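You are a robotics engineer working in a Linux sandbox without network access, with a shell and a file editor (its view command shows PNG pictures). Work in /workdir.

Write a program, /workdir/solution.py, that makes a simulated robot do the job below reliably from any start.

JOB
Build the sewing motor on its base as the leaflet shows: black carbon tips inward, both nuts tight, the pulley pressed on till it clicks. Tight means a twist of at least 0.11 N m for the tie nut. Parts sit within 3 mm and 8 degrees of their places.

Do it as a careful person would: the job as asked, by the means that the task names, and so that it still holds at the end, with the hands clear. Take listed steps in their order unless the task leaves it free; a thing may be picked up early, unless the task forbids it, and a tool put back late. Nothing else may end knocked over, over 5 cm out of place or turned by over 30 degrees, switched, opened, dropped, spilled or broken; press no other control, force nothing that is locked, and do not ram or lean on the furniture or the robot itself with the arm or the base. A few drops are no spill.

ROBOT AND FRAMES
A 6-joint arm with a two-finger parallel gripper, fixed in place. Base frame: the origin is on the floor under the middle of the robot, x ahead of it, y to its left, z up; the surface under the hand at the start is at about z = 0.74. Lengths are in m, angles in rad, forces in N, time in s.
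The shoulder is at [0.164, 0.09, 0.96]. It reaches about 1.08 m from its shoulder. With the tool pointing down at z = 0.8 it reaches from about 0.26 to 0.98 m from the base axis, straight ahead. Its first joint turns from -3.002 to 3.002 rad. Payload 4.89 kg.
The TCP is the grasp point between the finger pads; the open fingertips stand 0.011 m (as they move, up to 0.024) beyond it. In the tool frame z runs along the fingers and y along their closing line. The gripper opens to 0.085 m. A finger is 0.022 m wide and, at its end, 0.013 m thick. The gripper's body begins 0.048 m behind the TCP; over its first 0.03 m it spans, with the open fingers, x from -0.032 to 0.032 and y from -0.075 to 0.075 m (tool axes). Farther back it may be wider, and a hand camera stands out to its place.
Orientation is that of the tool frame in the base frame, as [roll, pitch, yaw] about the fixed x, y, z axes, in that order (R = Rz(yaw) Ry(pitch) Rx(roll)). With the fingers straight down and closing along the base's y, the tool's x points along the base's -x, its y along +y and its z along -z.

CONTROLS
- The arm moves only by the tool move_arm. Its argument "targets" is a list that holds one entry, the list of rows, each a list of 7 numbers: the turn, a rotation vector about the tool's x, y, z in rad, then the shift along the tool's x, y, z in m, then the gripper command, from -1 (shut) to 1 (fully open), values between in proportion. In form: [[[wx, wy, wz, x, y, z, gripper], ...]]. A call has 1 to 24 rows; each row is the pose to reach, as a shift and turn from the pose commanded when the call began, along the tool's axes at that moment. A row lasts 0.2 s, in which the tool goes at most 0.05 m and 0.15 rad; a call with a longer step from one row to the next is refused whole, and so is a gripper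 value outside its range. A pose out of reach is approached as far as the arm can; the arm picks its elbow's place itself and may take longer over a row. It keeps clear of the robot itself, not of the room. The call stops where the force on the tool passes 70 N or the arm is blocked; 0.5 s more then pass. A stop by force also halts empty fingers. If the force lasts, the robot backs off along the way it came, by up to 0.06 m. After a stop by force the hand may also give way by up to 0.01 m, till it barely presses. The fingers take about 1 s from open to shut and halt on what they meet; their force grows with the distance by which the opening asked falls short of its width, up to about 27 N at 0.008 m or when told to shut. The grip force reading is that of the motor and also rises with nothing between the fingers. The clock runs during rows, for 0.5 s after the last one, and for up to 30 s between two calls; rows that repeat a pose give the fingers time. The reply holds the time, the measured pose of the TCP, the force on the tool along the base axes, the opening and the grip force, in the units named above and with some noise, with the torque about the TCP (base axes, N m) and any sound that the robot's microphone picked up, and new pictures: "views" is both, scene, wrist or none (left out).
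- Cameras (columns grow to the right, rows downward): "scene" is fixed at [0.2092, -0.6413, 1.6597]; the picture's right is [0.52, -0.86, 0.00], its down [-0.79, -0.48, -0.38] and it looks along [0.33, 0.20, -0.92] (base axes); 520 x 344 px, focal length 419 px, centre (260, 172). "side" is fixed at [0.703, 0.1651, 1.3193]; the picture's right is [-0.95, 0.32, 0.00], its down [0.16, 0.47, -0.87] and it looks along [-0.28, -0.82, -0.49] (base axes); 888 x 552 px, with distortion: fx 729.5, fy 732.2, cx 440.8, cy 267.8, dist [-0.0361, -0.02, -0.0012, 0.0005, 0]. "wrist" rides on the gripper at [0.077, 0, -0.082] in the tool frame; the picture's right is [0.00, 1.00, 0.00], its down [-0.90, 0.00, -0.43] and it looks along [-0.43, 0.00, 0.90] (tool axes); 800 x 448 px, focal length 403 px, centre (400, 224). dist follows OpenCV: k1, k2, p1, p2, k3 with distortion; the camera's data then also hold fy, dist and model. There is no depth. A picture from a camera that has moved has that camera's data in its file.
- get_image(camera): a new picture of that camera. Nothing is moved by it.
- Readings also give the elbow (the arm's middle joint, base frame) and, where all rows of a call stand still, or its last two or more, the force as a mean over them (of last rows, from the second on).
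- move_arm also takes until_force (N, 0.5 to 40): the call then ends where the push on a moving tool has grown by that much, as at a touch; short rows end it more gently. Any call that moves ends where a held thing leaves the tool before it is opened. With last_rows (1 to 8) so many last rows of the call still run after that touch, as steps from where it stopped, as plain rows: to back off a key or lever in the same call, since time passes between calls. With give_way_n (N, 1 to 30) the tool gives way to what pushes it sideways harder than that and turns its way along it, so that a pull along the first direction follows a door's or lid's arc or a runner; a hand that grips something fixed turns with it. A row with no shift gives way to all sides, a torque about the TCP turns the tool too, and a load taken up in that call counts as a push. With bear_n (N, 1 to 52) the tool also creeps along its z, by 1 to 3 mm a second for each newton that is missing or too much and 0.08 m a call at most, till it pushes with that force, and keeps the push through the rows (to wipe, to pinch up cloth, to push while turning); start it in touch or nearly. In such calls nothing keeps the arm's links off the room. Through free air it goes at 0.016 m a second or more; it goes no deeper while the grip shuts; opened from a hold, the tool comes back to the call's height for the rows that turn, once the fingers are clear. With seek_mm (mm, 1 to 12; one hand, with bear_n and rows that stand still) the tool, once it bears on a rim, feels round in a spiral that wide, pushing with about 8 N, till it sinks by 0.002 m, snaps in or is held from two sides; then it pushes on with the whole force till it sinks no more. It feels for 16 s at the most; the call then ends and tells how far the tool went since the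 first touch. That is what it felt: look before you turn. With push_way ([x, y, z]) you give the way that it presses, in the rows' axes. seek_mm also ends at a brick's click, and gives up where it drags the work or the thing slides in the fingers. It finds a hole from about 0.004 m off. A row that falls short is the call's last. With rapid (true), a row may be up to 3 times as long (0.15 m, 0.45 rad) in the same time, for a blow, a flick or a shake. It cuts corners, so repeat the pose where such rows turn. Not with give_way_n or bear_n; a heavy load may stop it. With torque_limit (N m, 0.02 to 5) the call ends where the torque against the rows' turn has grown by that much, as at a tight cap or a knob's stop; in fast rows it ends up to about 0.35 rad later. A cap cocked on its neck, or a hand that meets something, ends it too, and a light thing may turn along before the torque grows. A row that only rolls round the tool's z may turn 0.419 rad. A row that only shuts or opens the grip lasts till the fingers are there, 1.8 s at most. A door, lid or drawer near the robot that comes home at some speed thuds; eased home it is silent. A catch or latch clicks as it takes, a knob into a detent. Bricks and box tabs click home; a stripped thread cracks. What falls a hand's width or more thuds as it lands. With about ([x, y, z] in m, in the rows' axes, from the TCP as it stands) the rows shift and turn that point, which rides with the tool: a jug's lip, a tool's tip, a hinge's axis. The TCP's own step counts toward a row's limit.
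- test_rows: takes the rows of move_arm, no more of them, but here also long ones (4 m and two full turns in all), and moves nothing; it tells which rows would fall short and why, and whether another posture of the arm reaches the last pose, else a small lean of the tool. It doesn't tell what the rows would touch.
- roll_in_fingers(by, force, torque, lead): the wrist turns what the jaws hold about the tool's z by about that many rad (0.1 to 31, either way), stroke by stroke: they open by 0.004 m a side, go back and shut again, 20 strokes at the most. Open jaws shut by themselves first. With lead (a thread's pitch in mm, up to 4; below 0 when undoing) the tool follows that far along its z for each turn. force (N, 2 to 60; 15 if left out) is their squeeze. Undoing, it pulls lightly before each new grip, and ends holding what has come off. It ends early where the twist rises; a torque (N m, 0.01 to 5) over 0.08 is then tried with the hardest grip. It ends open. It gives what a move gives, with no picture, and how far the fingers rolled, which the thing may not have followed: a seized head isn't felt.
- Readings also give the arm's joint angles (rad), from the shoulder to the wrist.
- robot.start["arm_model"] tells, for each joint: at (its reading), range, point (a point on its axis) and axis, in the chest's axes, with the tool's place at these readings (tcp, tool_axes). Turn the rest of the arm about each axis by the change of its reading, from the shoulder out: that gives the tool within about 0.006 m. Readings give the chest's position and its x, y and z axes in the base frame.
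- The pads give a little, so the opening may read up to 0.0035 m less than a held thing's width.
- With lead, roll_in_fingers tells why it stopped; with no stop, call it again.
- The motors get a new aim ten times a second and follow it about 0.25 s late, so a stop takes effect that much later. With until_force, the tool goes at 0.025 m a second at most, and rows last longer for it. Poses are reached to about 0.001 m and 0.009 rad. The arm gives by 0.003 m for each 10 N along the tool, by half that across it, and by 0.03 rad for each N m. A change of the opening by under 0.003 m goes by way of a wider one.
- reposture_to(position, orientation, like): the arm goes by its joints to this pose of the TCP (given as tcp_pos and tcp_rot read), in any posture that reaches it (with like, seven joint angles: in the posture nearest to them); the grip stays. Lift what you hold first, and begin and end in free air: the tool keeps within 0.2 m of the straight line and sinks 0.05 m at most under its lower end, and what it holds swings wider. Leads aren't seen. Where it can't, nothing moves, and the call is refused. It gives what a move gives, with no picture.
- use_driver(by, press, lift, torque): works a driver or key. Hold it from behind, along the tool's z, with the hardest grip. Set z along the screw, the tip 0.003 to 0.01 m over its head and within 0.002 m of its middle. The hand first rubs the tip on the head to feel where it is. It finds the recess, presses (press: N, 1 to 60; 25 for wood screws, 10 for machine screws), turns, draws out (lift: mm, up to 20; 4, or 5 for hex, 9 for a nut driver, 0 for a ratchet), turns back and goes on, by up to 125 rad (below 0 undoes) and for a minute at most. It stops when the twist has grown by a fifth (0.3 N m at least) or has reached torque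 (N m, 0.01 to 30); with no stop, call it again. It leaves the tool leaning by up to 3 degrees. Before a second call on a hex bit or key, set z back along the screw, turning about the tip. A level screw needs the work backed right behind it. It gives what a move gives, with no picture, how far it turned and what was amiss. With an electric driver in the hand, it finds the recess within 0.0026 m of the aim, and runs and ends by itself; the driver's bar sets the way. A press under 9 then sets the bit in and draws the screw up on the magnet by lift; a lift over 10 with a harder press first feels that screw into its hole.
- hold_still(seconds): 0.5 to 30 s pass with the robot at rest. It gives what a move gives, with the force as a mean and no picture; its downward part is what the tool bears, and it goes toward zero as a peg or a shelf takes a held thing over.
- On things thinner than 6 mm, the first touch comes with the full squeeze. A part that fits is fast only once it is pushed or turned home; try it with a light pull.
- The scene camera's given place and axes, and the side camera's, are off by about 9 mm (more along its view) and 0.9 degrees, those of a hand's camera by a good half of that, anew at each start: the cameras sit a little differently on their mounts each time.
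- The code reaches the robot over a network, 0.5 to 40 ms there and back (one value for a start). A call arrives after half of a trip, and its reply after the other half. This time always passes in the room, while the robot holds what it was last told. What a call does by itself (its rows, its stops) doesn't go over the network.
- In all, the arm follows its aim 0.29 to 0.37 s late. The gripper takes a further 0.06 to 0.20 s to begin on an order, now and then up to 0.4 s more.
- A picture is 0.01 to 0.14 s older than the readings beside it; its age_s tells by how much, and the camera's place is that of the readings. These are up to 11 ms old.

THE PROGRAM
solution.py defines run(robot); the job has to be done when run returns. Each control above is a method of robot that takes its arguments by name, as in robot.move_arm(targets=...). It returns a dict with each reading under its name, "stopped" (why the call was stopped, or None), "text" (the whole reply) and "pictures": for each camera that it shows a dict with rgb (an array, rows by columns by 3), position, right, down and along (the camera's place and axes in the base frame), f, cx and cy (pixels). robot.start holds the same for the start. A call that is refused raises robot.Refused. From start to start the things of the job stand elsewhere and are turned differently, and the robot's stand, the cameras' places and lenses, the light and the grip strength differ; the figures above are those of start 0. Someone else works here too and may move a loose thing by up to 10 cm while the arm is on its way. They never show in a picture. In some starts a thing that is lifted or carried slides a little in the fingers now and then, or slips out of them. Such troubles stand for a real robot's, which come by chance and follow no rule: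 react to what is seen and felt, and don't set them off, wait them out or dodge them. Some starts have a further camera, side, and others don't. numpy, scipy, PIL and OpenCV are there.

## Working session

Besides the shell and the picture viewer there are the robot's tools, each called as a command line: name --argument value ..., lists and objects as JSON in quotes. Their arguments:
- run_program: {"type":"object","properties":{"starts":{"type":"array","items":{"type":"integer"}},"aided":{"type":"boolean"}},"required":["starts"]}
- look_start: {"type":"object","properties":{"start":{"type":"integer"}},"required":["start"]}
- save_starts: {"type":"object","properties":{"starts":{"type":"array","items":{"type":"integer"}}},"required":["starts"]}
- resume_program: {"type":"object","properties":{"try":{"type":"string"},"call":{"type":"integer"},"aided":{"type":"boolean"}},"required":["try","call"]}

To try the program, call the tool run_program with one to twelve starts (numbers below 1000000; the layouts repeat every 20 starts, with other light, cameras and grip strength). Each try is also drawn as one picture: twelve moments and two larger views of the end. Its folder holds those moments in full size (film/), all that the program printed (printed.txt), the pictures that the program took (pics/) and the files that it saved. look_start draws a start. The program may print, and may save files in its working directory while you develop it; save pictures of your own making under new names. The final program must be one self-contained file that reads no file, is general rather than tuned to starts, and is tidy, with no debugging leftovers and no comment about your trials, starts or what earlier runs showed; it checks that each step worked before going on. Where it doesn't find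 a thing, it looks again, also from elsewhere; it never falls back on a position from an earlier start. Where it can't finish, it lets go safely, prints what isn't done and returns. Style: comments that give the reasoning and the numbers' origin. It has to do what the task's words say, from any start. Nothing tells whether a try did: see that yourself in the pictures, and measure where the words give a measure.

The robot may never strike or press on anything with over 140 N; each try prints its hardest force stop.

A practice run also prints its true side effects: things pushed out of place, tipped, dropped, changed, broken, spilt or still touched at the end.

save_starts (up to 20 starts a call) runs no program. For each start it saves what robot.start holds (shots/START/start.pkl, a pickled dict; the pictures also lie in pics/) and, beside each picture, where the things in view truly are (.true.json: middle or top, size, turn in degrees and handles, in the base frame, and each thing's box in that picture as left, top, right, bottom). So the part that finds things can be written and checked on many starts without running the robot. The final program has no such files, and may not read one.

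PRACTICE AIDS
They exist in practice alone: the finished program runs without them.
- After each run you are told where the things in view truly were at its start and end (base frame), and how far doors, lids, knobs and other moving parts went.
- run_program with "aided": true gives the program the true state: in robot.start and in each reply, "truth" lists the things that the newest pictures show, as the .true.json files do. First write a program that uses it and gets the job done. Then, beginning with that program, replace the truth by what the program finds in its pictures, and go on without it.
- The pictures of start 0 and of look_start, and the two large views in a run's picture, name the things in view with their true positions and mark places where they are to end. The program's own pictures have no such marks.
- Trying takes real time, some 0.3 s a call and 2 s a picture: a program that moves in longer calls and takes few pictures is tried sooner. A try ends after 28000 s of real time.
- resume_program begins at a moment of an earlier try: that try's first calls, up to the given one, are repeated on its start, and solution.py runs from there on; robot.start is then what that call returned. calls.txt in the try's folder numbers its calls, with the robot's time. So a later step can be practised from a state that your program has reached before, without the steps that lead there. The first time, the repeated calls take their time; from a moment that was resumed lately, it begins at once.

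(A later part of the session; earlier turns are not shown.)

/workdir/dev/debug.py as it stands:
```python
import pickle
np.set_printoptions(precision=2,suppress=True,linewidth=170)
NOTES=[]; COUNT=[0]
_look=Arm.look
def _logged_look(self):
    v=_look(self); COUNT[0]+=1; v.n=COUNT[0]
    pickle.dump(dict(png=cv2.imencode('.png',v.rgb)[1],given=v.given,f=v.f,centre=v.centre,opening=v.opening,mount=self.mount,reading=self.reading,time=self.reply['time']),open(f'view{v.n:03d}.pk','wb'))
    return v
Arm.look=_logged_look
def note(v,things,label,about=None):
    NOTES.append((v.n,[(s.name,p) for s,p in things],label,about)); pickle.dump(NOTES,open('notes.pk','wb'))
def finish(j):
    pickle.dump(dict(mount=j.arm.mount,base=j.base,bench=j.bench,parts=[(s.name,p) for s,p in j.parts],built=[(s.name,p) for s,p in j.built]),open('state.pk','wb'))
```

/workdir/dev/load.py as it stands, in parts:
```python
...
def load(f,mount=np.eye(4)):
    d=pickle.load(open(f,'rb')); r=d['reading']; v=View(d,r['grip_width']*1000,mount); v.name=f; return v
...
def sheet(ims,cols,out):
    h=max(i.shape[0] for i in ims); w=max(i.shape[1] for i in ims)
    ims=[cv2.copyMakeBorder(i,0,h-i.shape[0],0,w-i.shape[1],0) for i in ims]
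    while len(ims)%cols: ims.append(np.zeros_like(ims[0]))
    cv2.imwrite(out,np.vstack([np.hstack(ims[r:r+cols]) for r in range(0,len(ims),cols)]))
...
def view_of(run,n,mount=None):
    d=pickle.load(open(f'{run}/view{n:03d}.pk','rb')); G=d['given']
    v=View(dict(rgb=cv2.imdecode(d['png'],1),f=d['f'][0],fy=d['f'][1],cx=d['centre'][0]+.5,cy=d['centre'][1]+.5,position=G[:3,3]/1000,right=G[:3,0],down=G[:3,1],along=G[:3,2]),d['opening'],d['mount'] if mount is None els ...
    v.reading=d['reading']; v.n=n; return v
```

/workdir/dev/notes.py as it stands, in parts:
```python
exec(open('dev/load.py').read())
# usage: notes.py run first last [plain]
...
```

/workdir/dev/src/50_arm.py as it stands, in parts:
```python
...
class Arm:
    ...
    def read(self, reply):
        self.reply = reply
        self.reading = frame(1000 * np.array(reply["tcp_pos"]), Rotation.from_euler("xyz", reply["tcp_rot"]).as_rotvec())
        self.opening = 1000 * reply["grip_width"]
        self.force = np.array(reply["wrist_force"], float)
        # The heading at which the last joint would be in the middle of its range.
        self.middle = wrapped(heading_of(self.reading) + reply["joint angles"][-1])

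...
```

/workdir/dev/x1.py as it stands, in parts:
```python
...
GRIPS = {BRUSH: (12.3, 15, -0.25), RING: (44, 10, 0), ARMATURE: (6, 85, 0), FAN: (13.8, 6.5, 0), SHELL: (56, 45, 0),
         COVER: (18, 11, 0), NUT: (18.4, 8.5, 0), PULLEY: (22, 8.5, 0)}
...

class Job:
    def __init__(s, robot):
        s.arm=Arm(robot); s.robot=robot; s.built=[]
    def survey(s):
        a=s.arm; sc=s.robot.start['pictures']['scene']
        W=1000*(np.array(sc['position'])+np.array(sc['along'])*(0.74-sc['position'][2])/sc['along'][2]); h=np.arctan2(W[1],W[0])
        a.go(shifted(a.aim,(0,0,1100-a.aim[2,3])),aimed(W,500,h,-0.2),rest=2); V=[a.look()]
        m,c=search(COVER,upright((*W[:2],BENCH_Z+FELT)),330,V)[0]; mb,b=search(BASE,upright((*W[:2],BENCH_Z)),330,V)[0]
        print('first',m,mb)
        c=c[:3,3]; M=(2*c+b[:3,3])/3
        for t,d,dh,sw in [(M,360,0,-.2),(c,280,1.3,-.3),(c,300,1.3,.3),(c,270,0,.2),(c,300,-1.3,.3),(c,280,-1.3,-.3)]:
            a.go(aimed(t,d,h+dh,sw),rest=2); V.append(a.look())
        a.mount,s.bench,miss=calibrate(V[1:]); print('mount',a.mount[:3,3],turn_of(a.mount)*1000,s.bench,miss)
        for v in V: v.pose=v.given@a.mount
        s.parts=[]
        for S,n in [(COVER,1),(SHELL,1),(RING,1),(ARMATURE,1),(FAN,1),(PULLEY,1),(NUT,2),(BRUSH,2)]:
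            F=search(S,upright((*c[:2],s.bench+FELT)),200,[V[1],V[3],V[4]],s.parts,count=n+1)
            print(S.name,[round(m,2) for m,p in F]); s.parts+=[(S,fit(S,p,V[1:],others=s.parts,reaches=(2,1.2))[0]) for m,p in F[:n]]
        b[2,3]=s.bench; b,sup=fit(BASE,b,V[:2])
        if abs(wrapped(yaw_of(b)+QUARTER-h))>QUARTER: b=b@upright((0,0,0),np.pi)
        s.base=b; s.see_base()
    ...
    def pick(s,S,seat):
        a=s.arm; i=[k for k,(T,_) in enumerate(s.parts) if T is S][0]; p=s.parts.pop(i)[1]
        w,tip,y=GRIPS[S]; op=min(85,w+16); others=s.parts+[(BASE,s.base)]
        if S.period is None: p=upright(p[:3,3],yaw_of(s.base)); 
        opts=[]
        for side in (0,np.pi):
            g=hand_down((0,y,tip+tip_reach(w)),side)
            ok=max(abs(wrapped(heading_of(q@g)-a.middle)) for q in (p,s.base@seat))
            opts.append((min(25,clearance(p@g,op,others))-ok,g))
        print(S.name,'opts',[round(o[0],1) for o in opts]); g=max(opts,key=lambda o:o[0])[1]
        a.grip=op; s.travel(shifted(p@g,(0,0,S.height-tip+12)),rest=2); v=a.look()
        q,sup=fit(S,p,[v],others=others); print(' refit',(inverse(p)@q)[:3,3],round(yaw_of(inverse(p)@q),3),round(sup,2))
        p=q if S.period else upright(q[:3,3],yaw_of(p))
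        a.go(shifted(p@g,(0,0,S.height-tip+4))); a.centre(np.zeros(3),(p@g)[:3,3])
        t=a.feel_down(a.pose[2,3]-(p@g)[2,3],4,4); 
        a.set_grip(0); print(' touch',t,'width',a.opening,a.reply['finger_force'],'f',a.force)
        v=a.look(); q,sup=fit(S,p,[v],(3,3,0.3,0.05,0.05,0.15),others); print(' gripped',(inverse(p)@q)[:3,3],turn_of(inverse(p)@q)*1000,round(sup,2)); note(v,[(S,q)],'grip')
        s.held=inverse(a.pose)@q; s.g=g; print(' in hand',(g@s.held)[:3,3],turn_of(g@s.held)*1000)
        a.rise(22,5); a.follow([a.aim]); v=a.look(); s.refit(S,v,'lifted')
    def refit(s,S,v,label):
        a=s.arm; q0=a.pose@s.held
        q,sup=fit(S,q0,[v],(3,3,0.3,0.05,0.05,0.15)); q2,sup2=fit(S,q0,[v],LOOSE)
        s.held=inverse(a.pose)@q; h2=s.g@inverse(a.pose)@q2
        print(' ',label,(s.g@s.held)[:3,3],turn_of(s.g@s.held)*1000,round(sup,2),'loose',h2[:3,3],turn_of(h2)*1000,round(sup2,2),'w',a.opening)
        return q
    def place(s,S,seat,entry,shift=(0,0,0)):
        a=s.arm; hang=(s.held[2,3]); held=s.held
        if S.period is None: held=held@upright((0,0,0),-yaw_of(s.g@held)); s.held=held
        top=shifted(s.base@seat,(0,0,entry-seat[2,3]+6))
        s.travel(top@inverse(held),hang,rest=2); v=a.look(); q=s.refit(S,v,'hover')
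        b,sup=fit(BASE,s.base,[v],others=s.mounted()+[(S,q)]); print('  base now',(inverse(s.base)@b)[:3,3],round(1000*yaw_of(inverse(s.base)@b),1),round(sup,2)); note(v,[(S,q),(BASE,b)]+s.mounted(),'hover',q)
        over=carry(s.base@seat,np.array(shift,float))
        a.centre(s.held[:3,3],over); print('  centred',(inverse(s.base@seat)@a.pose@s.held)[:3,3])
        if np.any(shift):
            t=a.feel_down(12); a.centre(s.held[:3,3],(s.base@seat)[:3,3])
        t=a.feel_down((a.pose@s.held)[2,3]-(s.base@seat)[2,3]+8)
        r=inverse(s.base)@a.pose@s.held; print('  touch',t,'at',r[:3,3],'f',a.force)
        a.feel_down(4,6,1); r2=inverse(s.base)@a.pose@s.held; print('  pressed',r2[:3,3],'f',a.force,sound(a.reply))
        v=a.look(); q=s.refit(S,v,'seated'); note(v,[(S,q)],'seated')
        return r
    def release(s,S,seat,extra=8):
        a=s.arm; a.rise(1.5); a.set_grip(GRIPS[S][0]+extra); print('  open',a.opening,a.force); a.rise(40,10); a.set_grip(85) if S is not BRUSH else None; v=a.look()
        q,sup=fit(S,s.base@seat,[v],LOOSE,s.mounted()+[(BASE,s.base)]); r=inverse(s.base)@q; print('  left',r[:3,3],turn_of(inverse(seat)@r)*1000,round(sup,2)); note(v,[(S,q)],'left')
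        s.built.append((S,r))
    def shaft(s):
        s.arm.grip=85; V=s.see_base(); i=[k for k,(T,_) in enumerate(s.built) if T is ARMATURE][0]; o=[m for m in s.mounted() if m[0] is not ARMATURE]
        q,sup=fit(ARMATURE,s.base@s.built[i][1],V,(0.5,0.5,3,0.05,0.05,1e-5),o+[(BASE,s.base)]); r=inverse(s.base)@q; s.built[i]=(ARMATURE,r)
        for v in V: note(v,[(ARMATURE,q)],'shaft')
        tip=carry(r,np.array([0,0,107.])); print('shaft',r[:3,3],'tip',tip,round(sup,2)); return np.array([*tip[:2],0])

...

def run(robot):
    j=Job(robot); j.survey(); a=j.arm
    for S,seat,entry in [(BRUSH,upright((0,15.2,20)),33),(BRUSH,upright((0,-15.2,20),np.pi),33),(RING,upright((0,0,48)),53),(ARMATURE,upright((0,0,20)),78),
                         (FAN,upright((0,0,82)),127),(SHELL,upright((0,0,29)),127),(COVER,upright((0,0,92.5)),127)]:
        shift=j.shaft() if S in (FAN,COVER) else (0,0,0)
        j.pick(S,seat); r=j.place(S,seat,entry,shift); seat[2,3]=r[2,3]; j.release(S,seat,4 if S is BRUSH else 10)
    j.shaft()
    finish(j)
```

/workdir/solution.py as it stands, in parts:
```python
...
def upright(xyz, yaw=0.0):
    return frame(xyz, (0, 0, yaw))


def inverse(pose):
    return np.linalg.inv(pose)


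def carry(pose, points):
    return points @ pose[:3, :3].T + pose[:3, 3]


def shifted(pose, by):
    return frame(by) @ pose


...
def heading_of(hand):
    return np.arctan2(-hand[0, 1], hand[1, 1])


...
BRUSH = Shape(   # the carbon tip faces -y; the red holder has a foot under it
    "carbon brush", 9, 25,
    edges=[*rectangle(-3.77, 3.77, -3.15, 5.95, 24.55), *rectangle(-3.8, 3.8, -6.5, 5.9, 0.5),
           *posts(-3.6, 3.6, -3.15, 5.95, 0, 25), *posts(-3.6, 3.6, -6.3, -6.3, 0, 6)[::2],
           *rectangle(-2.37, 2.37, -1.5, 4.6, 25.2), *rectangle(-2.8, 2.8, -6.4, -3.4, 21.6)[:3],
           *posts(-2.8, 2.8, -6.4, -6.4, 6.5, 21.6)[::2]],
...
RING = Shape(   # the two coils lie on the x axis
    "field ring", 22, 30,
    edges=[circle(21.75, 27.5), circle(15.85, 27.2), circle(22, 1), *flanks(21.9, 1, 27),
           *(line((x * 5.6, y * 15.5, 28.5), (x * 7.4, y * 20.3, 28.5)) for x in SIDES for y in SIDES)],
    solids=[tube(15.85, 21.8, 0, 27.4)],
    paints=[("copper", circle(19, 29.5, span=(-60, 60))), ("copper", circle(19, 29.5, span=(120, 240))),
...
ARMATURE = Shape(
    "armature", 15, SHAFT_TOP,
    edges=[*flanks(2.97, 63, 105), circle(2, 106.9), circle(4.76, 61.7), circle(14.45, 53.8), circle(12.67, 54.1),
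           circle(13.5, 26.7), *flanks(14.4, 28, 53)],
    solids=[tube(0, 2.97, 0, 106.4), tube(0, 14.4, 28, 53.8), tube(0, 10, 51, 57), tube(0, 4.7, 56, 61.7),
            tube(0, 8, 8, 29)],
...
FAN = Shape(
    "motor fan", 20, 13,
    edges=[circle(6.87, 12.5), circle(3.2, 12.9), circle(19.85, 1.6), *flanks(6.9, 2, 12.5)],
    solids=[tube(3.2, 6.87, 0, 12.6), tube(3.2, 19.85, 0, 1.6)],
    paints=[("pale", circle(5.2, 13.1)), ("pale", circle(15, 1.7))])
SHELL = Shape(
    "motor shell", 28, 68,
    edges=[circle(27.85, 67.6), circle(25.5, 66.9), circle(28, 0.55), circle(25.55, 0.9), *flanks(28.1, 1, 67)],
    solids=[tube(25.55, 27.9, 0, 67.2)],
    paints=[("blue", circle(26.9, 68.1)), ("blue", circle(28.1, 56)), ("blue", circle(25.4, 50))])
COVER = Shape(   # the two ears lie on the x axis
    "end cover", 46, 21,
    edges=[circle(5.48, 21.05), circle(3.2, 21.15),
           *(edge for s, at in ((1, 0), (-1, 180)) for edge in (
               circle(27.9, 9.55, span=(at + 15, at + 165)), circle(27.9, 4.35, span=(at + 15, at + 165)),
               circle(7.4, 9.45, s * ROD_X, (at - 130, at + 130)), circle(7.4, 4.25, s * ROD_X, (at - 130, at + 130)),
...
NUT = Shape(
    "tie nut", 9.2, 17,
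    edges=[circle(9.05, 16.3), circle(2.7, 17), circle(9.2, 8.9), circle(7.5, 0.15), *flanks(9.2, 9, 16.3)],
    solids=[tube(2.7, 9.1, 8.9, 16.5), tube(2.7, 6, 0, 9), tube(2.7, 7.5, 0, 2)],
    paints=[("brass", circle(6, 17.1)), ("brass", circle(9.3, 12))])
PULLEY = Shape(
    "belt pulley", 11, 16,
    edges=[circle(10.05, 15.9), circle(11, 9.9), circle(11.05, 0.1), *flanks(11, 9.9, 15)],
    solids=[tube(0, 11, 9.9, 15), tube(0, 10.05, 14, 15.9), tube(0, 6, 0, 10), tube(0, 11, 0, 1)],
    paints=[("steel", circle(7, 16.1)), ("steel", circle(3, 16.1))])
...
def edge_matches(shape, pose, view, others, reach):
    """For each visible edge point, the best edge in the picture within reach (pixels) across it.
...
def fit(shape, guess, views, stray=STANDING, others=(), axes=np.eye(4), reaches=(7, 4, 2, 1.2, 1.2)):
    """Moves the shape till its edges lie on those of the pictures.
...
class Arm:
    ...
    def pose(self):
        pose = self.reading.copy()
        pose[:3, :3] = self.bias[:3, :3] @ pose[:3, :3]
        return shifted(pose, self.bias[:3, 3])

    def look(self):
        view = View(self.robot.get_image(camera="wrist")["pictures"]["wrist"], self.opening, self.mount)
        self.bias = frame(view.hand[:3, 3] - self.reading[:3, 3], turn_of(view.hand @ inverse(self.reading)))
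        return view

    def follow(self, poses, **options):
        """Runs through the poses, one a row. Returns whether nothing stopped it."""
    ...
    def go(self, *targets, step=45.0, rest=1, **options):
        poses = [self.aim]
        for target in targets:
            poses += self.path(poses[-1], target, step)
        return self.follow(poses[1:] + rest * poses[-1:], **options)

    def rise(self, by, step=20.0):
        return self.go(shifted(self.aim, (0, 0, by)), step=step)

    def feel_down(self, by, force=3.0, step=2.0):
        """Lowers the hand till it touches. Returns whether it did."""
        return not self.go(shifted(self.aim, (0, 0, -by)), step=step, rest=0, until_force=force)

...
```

View /workdir/v/a.png

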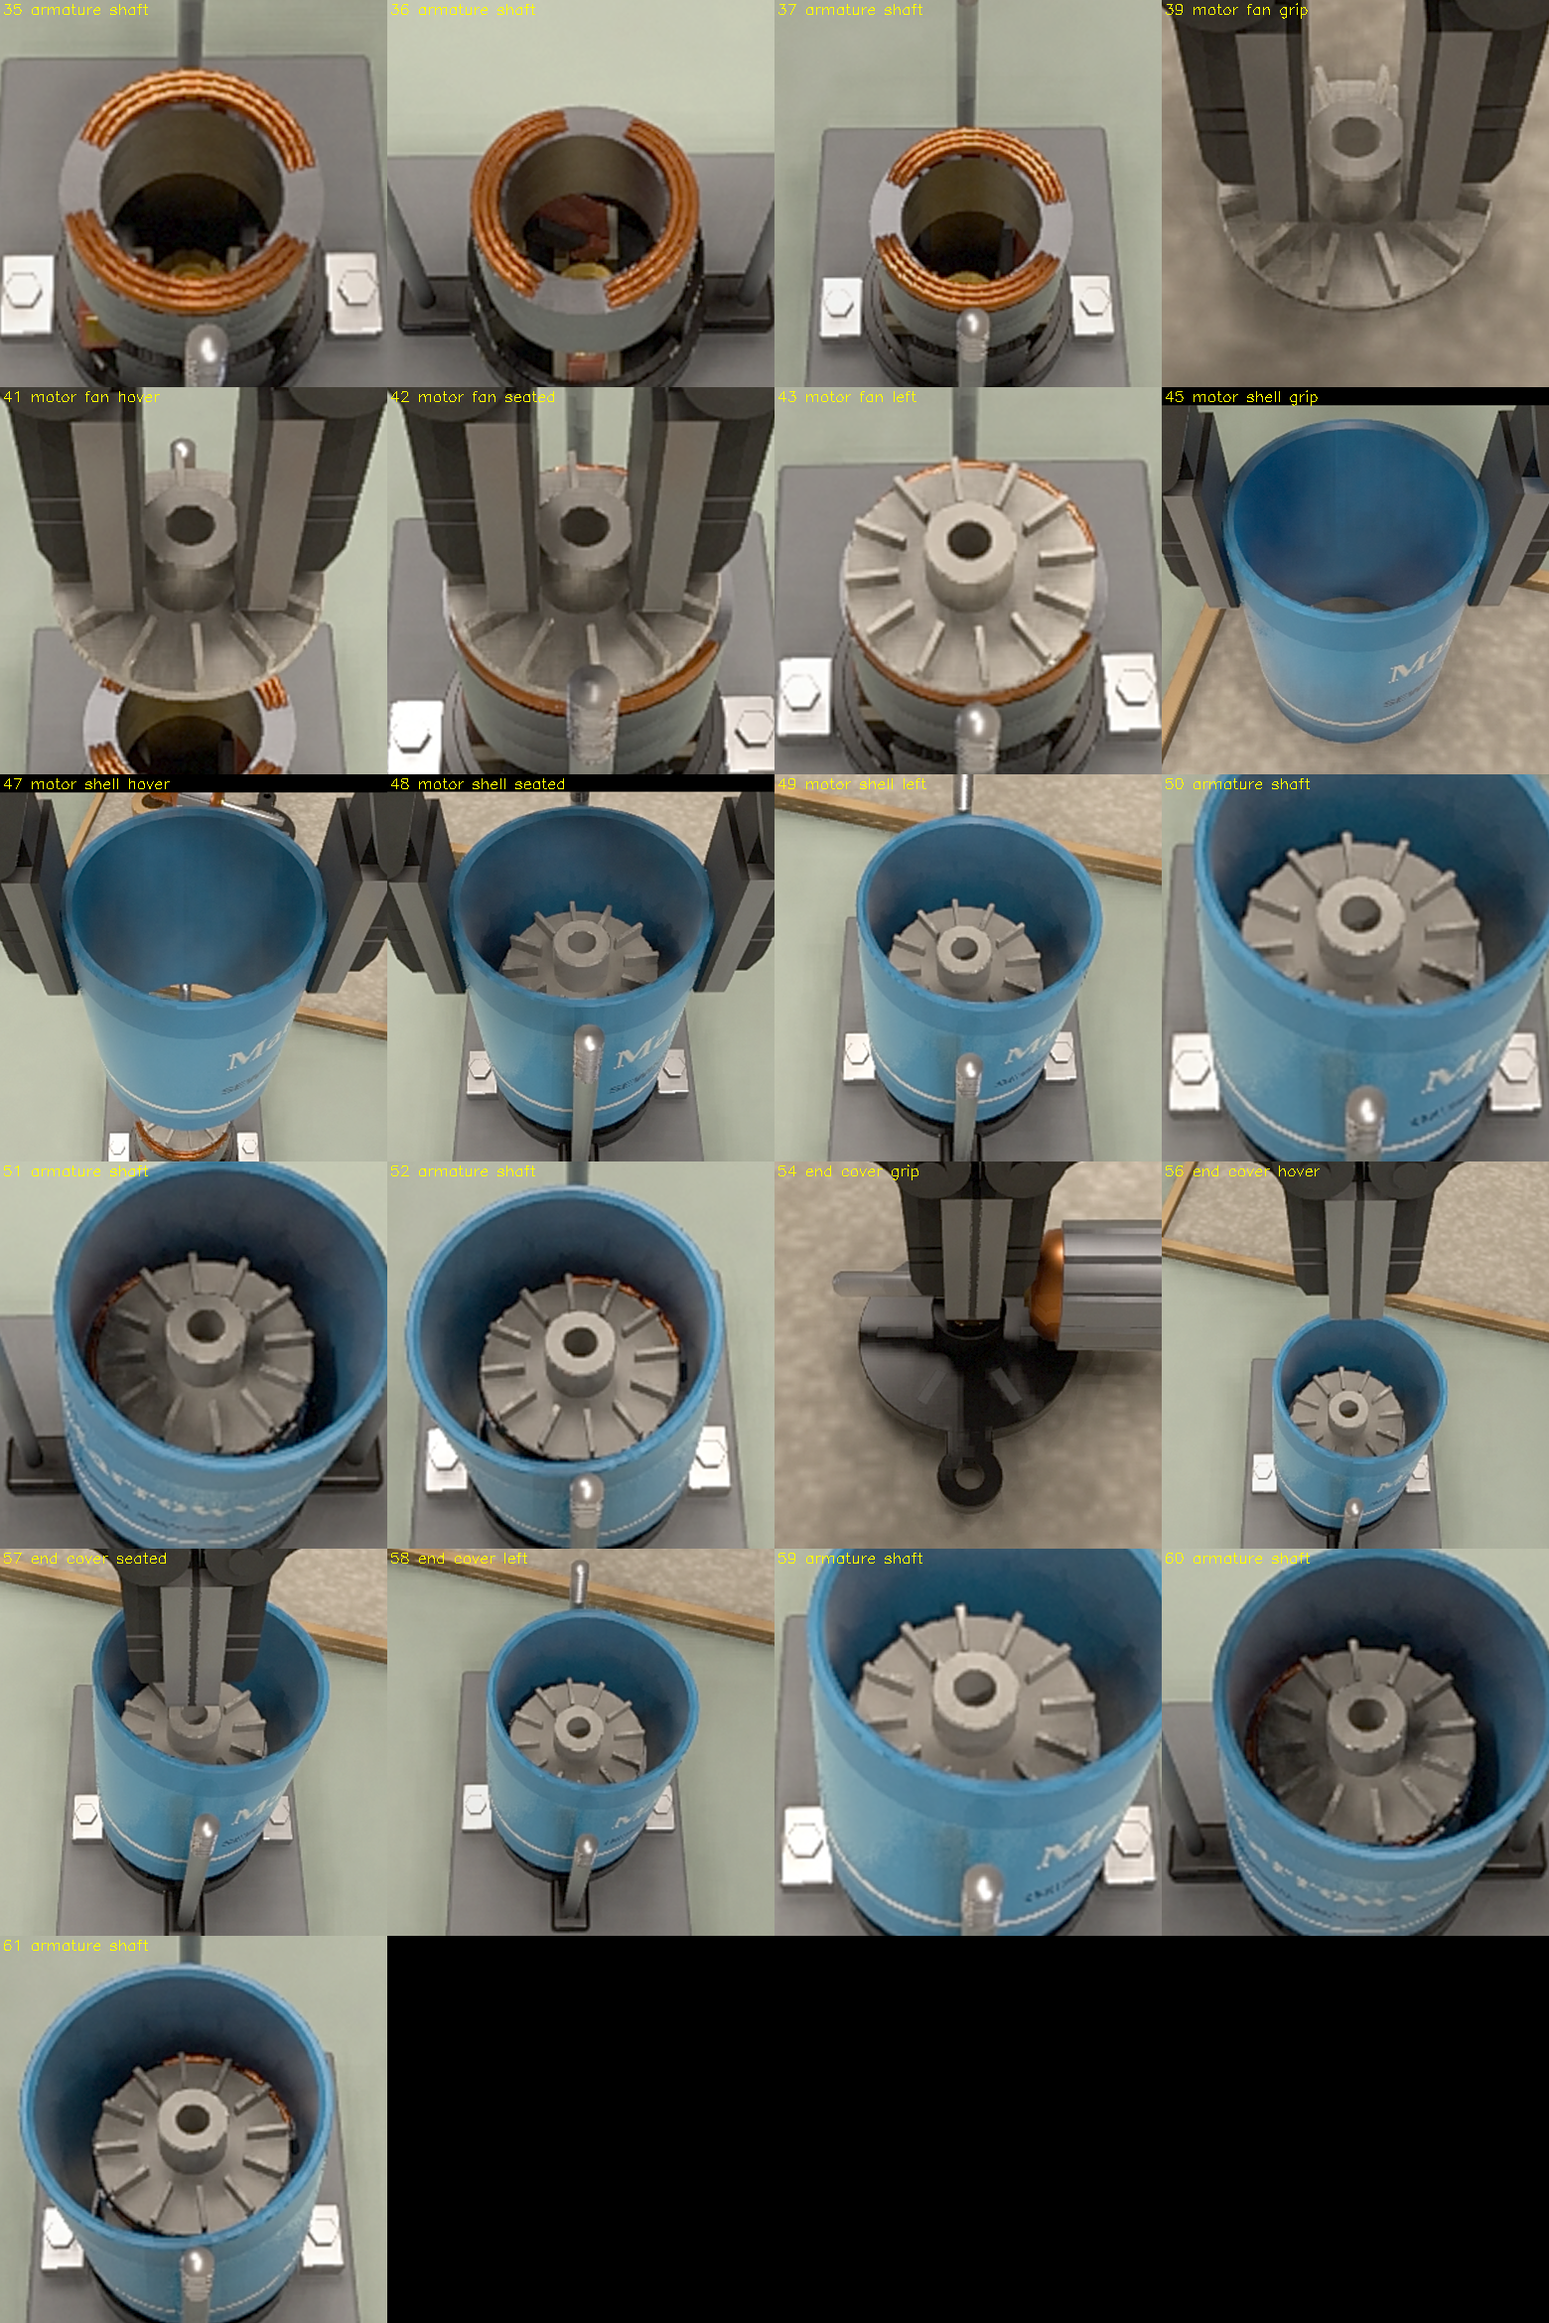

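```bash
cd /workdir && cat > dev/crop.py <<'E'
exec(open('dev/load.py').read())
# usage: crop.py cols scale x0,y0,x1,y1 run:n,n,n ...
cols,sc=int(sys.argv[1]),float(sys.argv[2]); x0,y0,x1,y1=map(int,sys.argv[3].split(',')); ims=[]
for a in sys.argv[4:]:
    run,ns=a.split(':')
    for n in map(int,ns.split(',')):
        v=view_of('runs/'+run,n); im=v.rgb[y0:y1,x0:x1][::-1,::-1,::-1]
        im=cv2.resize((255*(im/255.)**0.65).astype(np.uint8),None,fx=sc,fy=sc,interpolation=cv2.INTER_CUBIC if sc>=1 else cv2.INTER_AREA)
        cv2.putText(im,f'{run} {n}',(2,14),0,0.5,(0,255,255),1); ims.append(im)
sheet(ims,cols,'v/a.png')
E
python3 dev/crop.py 4 2 305,170,495,400 007_start3:39,40,41,42,12,13,14,15,18,19,20,21
```

```text
(no output)
```

View /workdir/v/a.png

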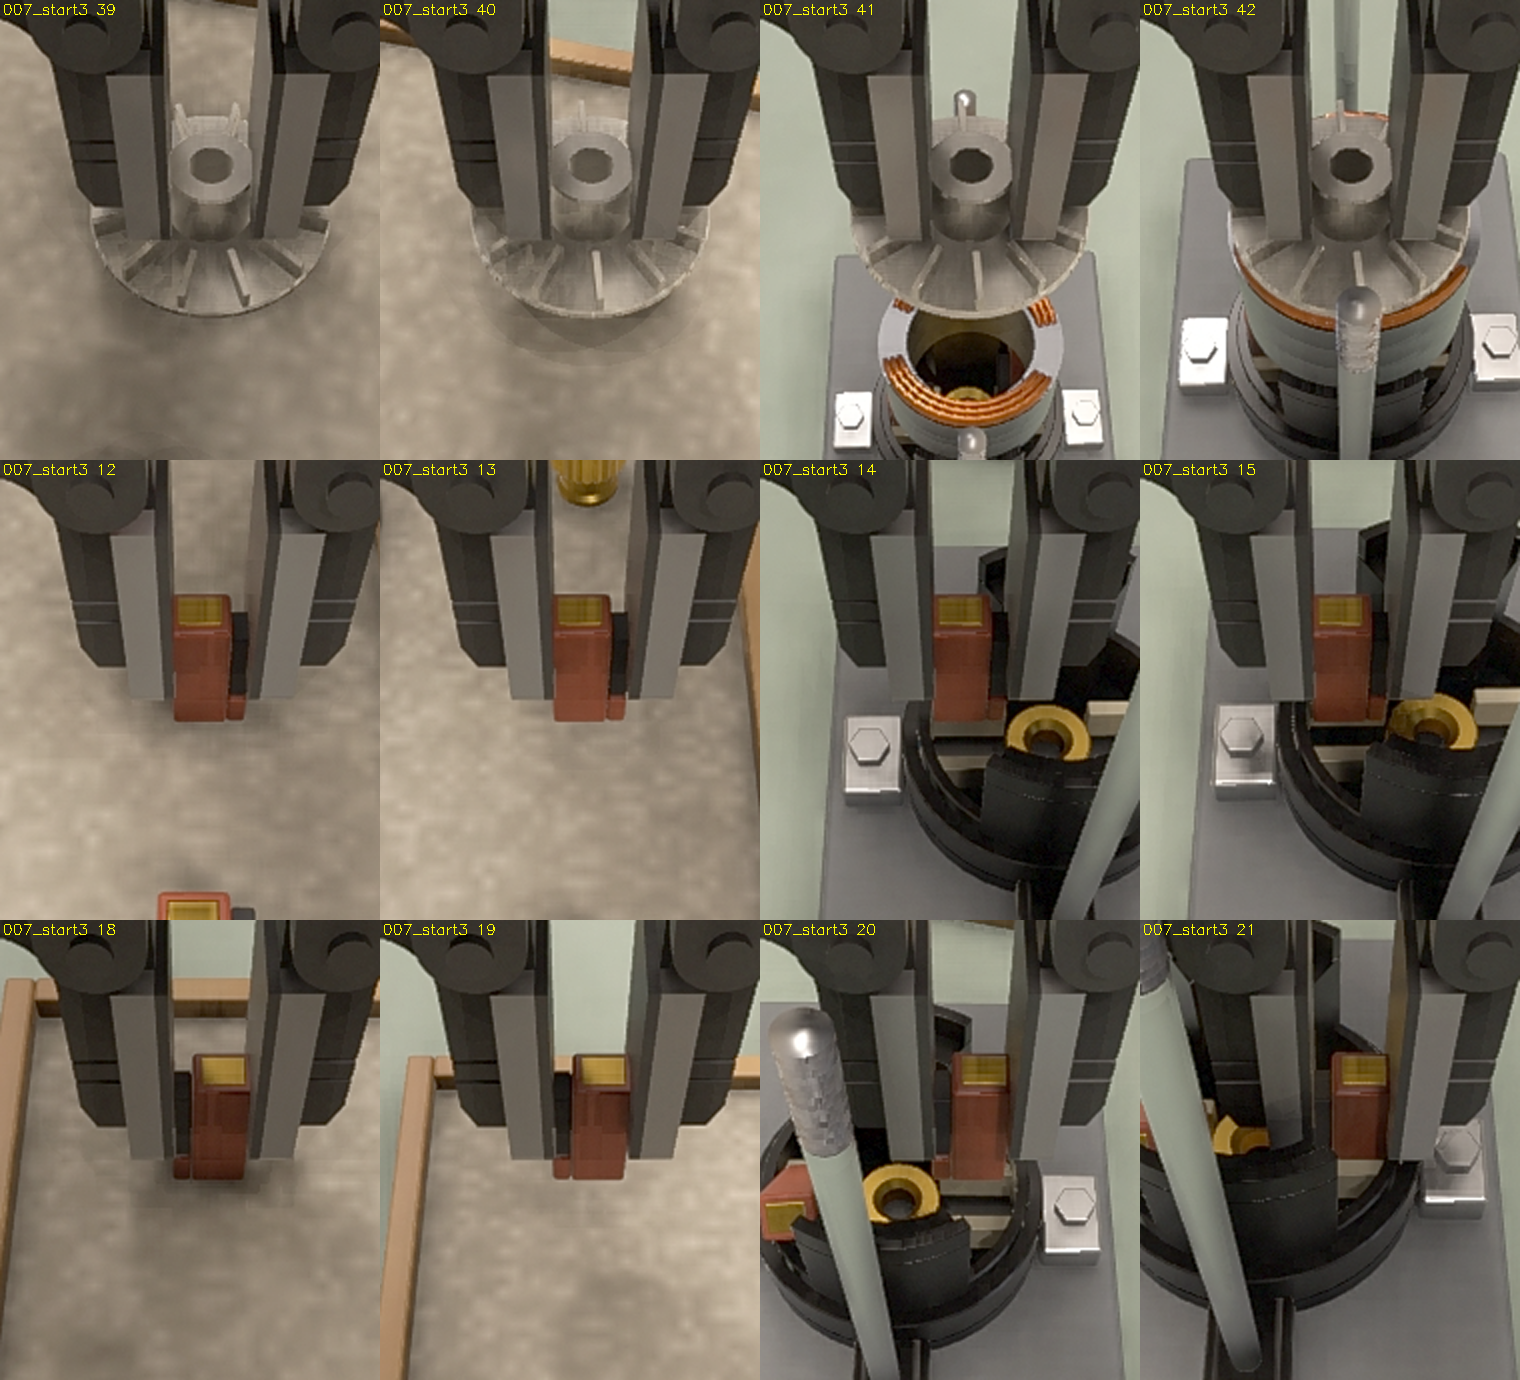

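```bash
cd /workdir && python3 - <<'E'
s=open('dev/x1.py').read()
s=s.replace("""q,sup=fit(S,p,[v],(3,3,0.3,0.05,0.05,0.15),others); print(' gripped'""","""p=shifted(p,a.pose[:3,1]*((a.pose[:3,3]-carry(p,np.array([0,y,0.])))@a.pose[:3,1])); q,sup=fit(S,p,[v],(0.3,0.2,0.001,1e-5,1e-5,0.02),others,reaches=(2,1.2,1.2)); print(' gripped'""")
s=s.replace("a.rise(22,5); a.follow([a.aim]); v=a.look(); s.refit(S,v,'lifted')","s.ref=v,inverse(v.hand)@q; a.rise(22,5); a.follow([a.aim]); v=a.look(); s.refit(S,v,'lifted')")
i=s.index("    def refit("); j=s.index("    def place(")
s=s[:i]+'''    def refit(s,S,v,label):
        a=s.arm; v0,h=s.ref
        m0=edge_matches(S,v0.hand@h,v0,(),1.5); m1=edge_matches(S,v.hand@h,v,(),1.5)
        _,i0,i1=np.intersect1d(m0[4],m1[4],return_indices=True)
        w=m0[3][i0]**2*m0[1][i0,1]**2; same=np.sum(w*m1[3][i1]*np.exp(-((m0[2][i0]-m1[2][i1])/0.7)**2))/max(np.sum(w*m0[3][i0]),1e-9)
        print(' ',label,'same',round(same,2),'w',round(a.opening,1),'SLID?' if same<0.45 else '')
        if a.opening<GRIPS[S][0]-3: print('  LOST',S.name); note(v,[(S,a.pose@s.held)],'lost'); raise Lost()
        return a.pose@s.held
'''+s[j:]
s=s.replace("class Job:","class Lost(Exception): pass\nclass Job:")
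i=s.index("def run(robot)")
s=s[:i]+'''def run(robot):
    j=Job(robot); j.survey(); a=j.arm; ok=True
    for S,seat,entry in [(BRUSH,upright((0,15.2,20)),33),(BRUSH,upright((0,-15.2,20),np.pi),33),(RING,upright((0,0,48)),53),(ARMATURE,upright((0,0,20)),78),
                         (FAN,upright((0,0,82)),127),(SHELL,upright((0,0,29)),127),(COVER,upright((0,0,92.5)),127),(NUT,upright((38,0,102)),116),(NUT,upright((-38,0,102)),116),(PULLEY,upright((0,0,115)),127)]:
      try:
        shift=j.shaft() if S in (FAN,COVER,PULLEY) else (0,0,0)
        if np.linalg.norm(shift)<0.5 or np.linalg.norm(shift)>4: shift=(0,0,0)
        j.pick(S,seat); r=j.place(S,seat,entry,shift); seat[2,3]=r[2,3]
        if S is NUT:
            for k in range(5 if ok else 0):
                a.read(robot.roll_in_fingers(by=12,force=15,torque=0.15,lead=1.0)); a.aim=a.pose; a.grip=a.opening
                print('ROLL',(inverse(j.base)@a.pose@j.held)[:3,3],heading_of(a.pose),a.reply['stopped'],'|',a.reply['text'].replace('\\n',' ; ')); v=a.look(); note(v,[(S,j.base@seat)],'rolled')
                if a.reply['stopped']: break
            seat[2,3]=102
        if S is PULLEY and ok:
            for f in (10,20,30):
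                a.feel_down(8,f,1); print('PRESS',f,(inverse(j.base)@a.pose@j.held)[:3,3],a.reply['text'].replace('\\n',' ; '))
            v=a.look(); j.refit(S,v,'pressed')
        j.release(S,seat,4 if S is BRUSH else 10)
      except Lost:
        ok=False; a.grip=85; a.go(shifted(a.aim,(0,0,max(0,j.bench+190-a.aim[2,3]))),rest=4); v=a.look(); note(v,[(S,a.pose@j.held)],'lost')
    j.shaft()
    finish(j)
'''
s=s.replace("if np.any(shift):","if np.any(shift) and S is not PULLEY:")
s=s.replace("opts',[round(o[0],1)","opts',[round(float(o[0]),1)").replace("[round(m,2) for m,p in F]","[round(float(m),2) for m,p in F]")
s=s.replace("""i=[k for k,(T,_) in enumerate(s.built) if T is ARMATURE][0]; o=""","""i=[k for k,(T,_) in enumerate(s.built) if T is ARMATURE]
        if not i: return np.zeros(3)
        i=i[0]; o=""")
open('dev/x1.py','w').write(s)
E
cat dev/src/[1-5]*.py dev/debug.py dev/x1.py > solution.py; python3 -c "import solution"
```

```text
(no output)
```

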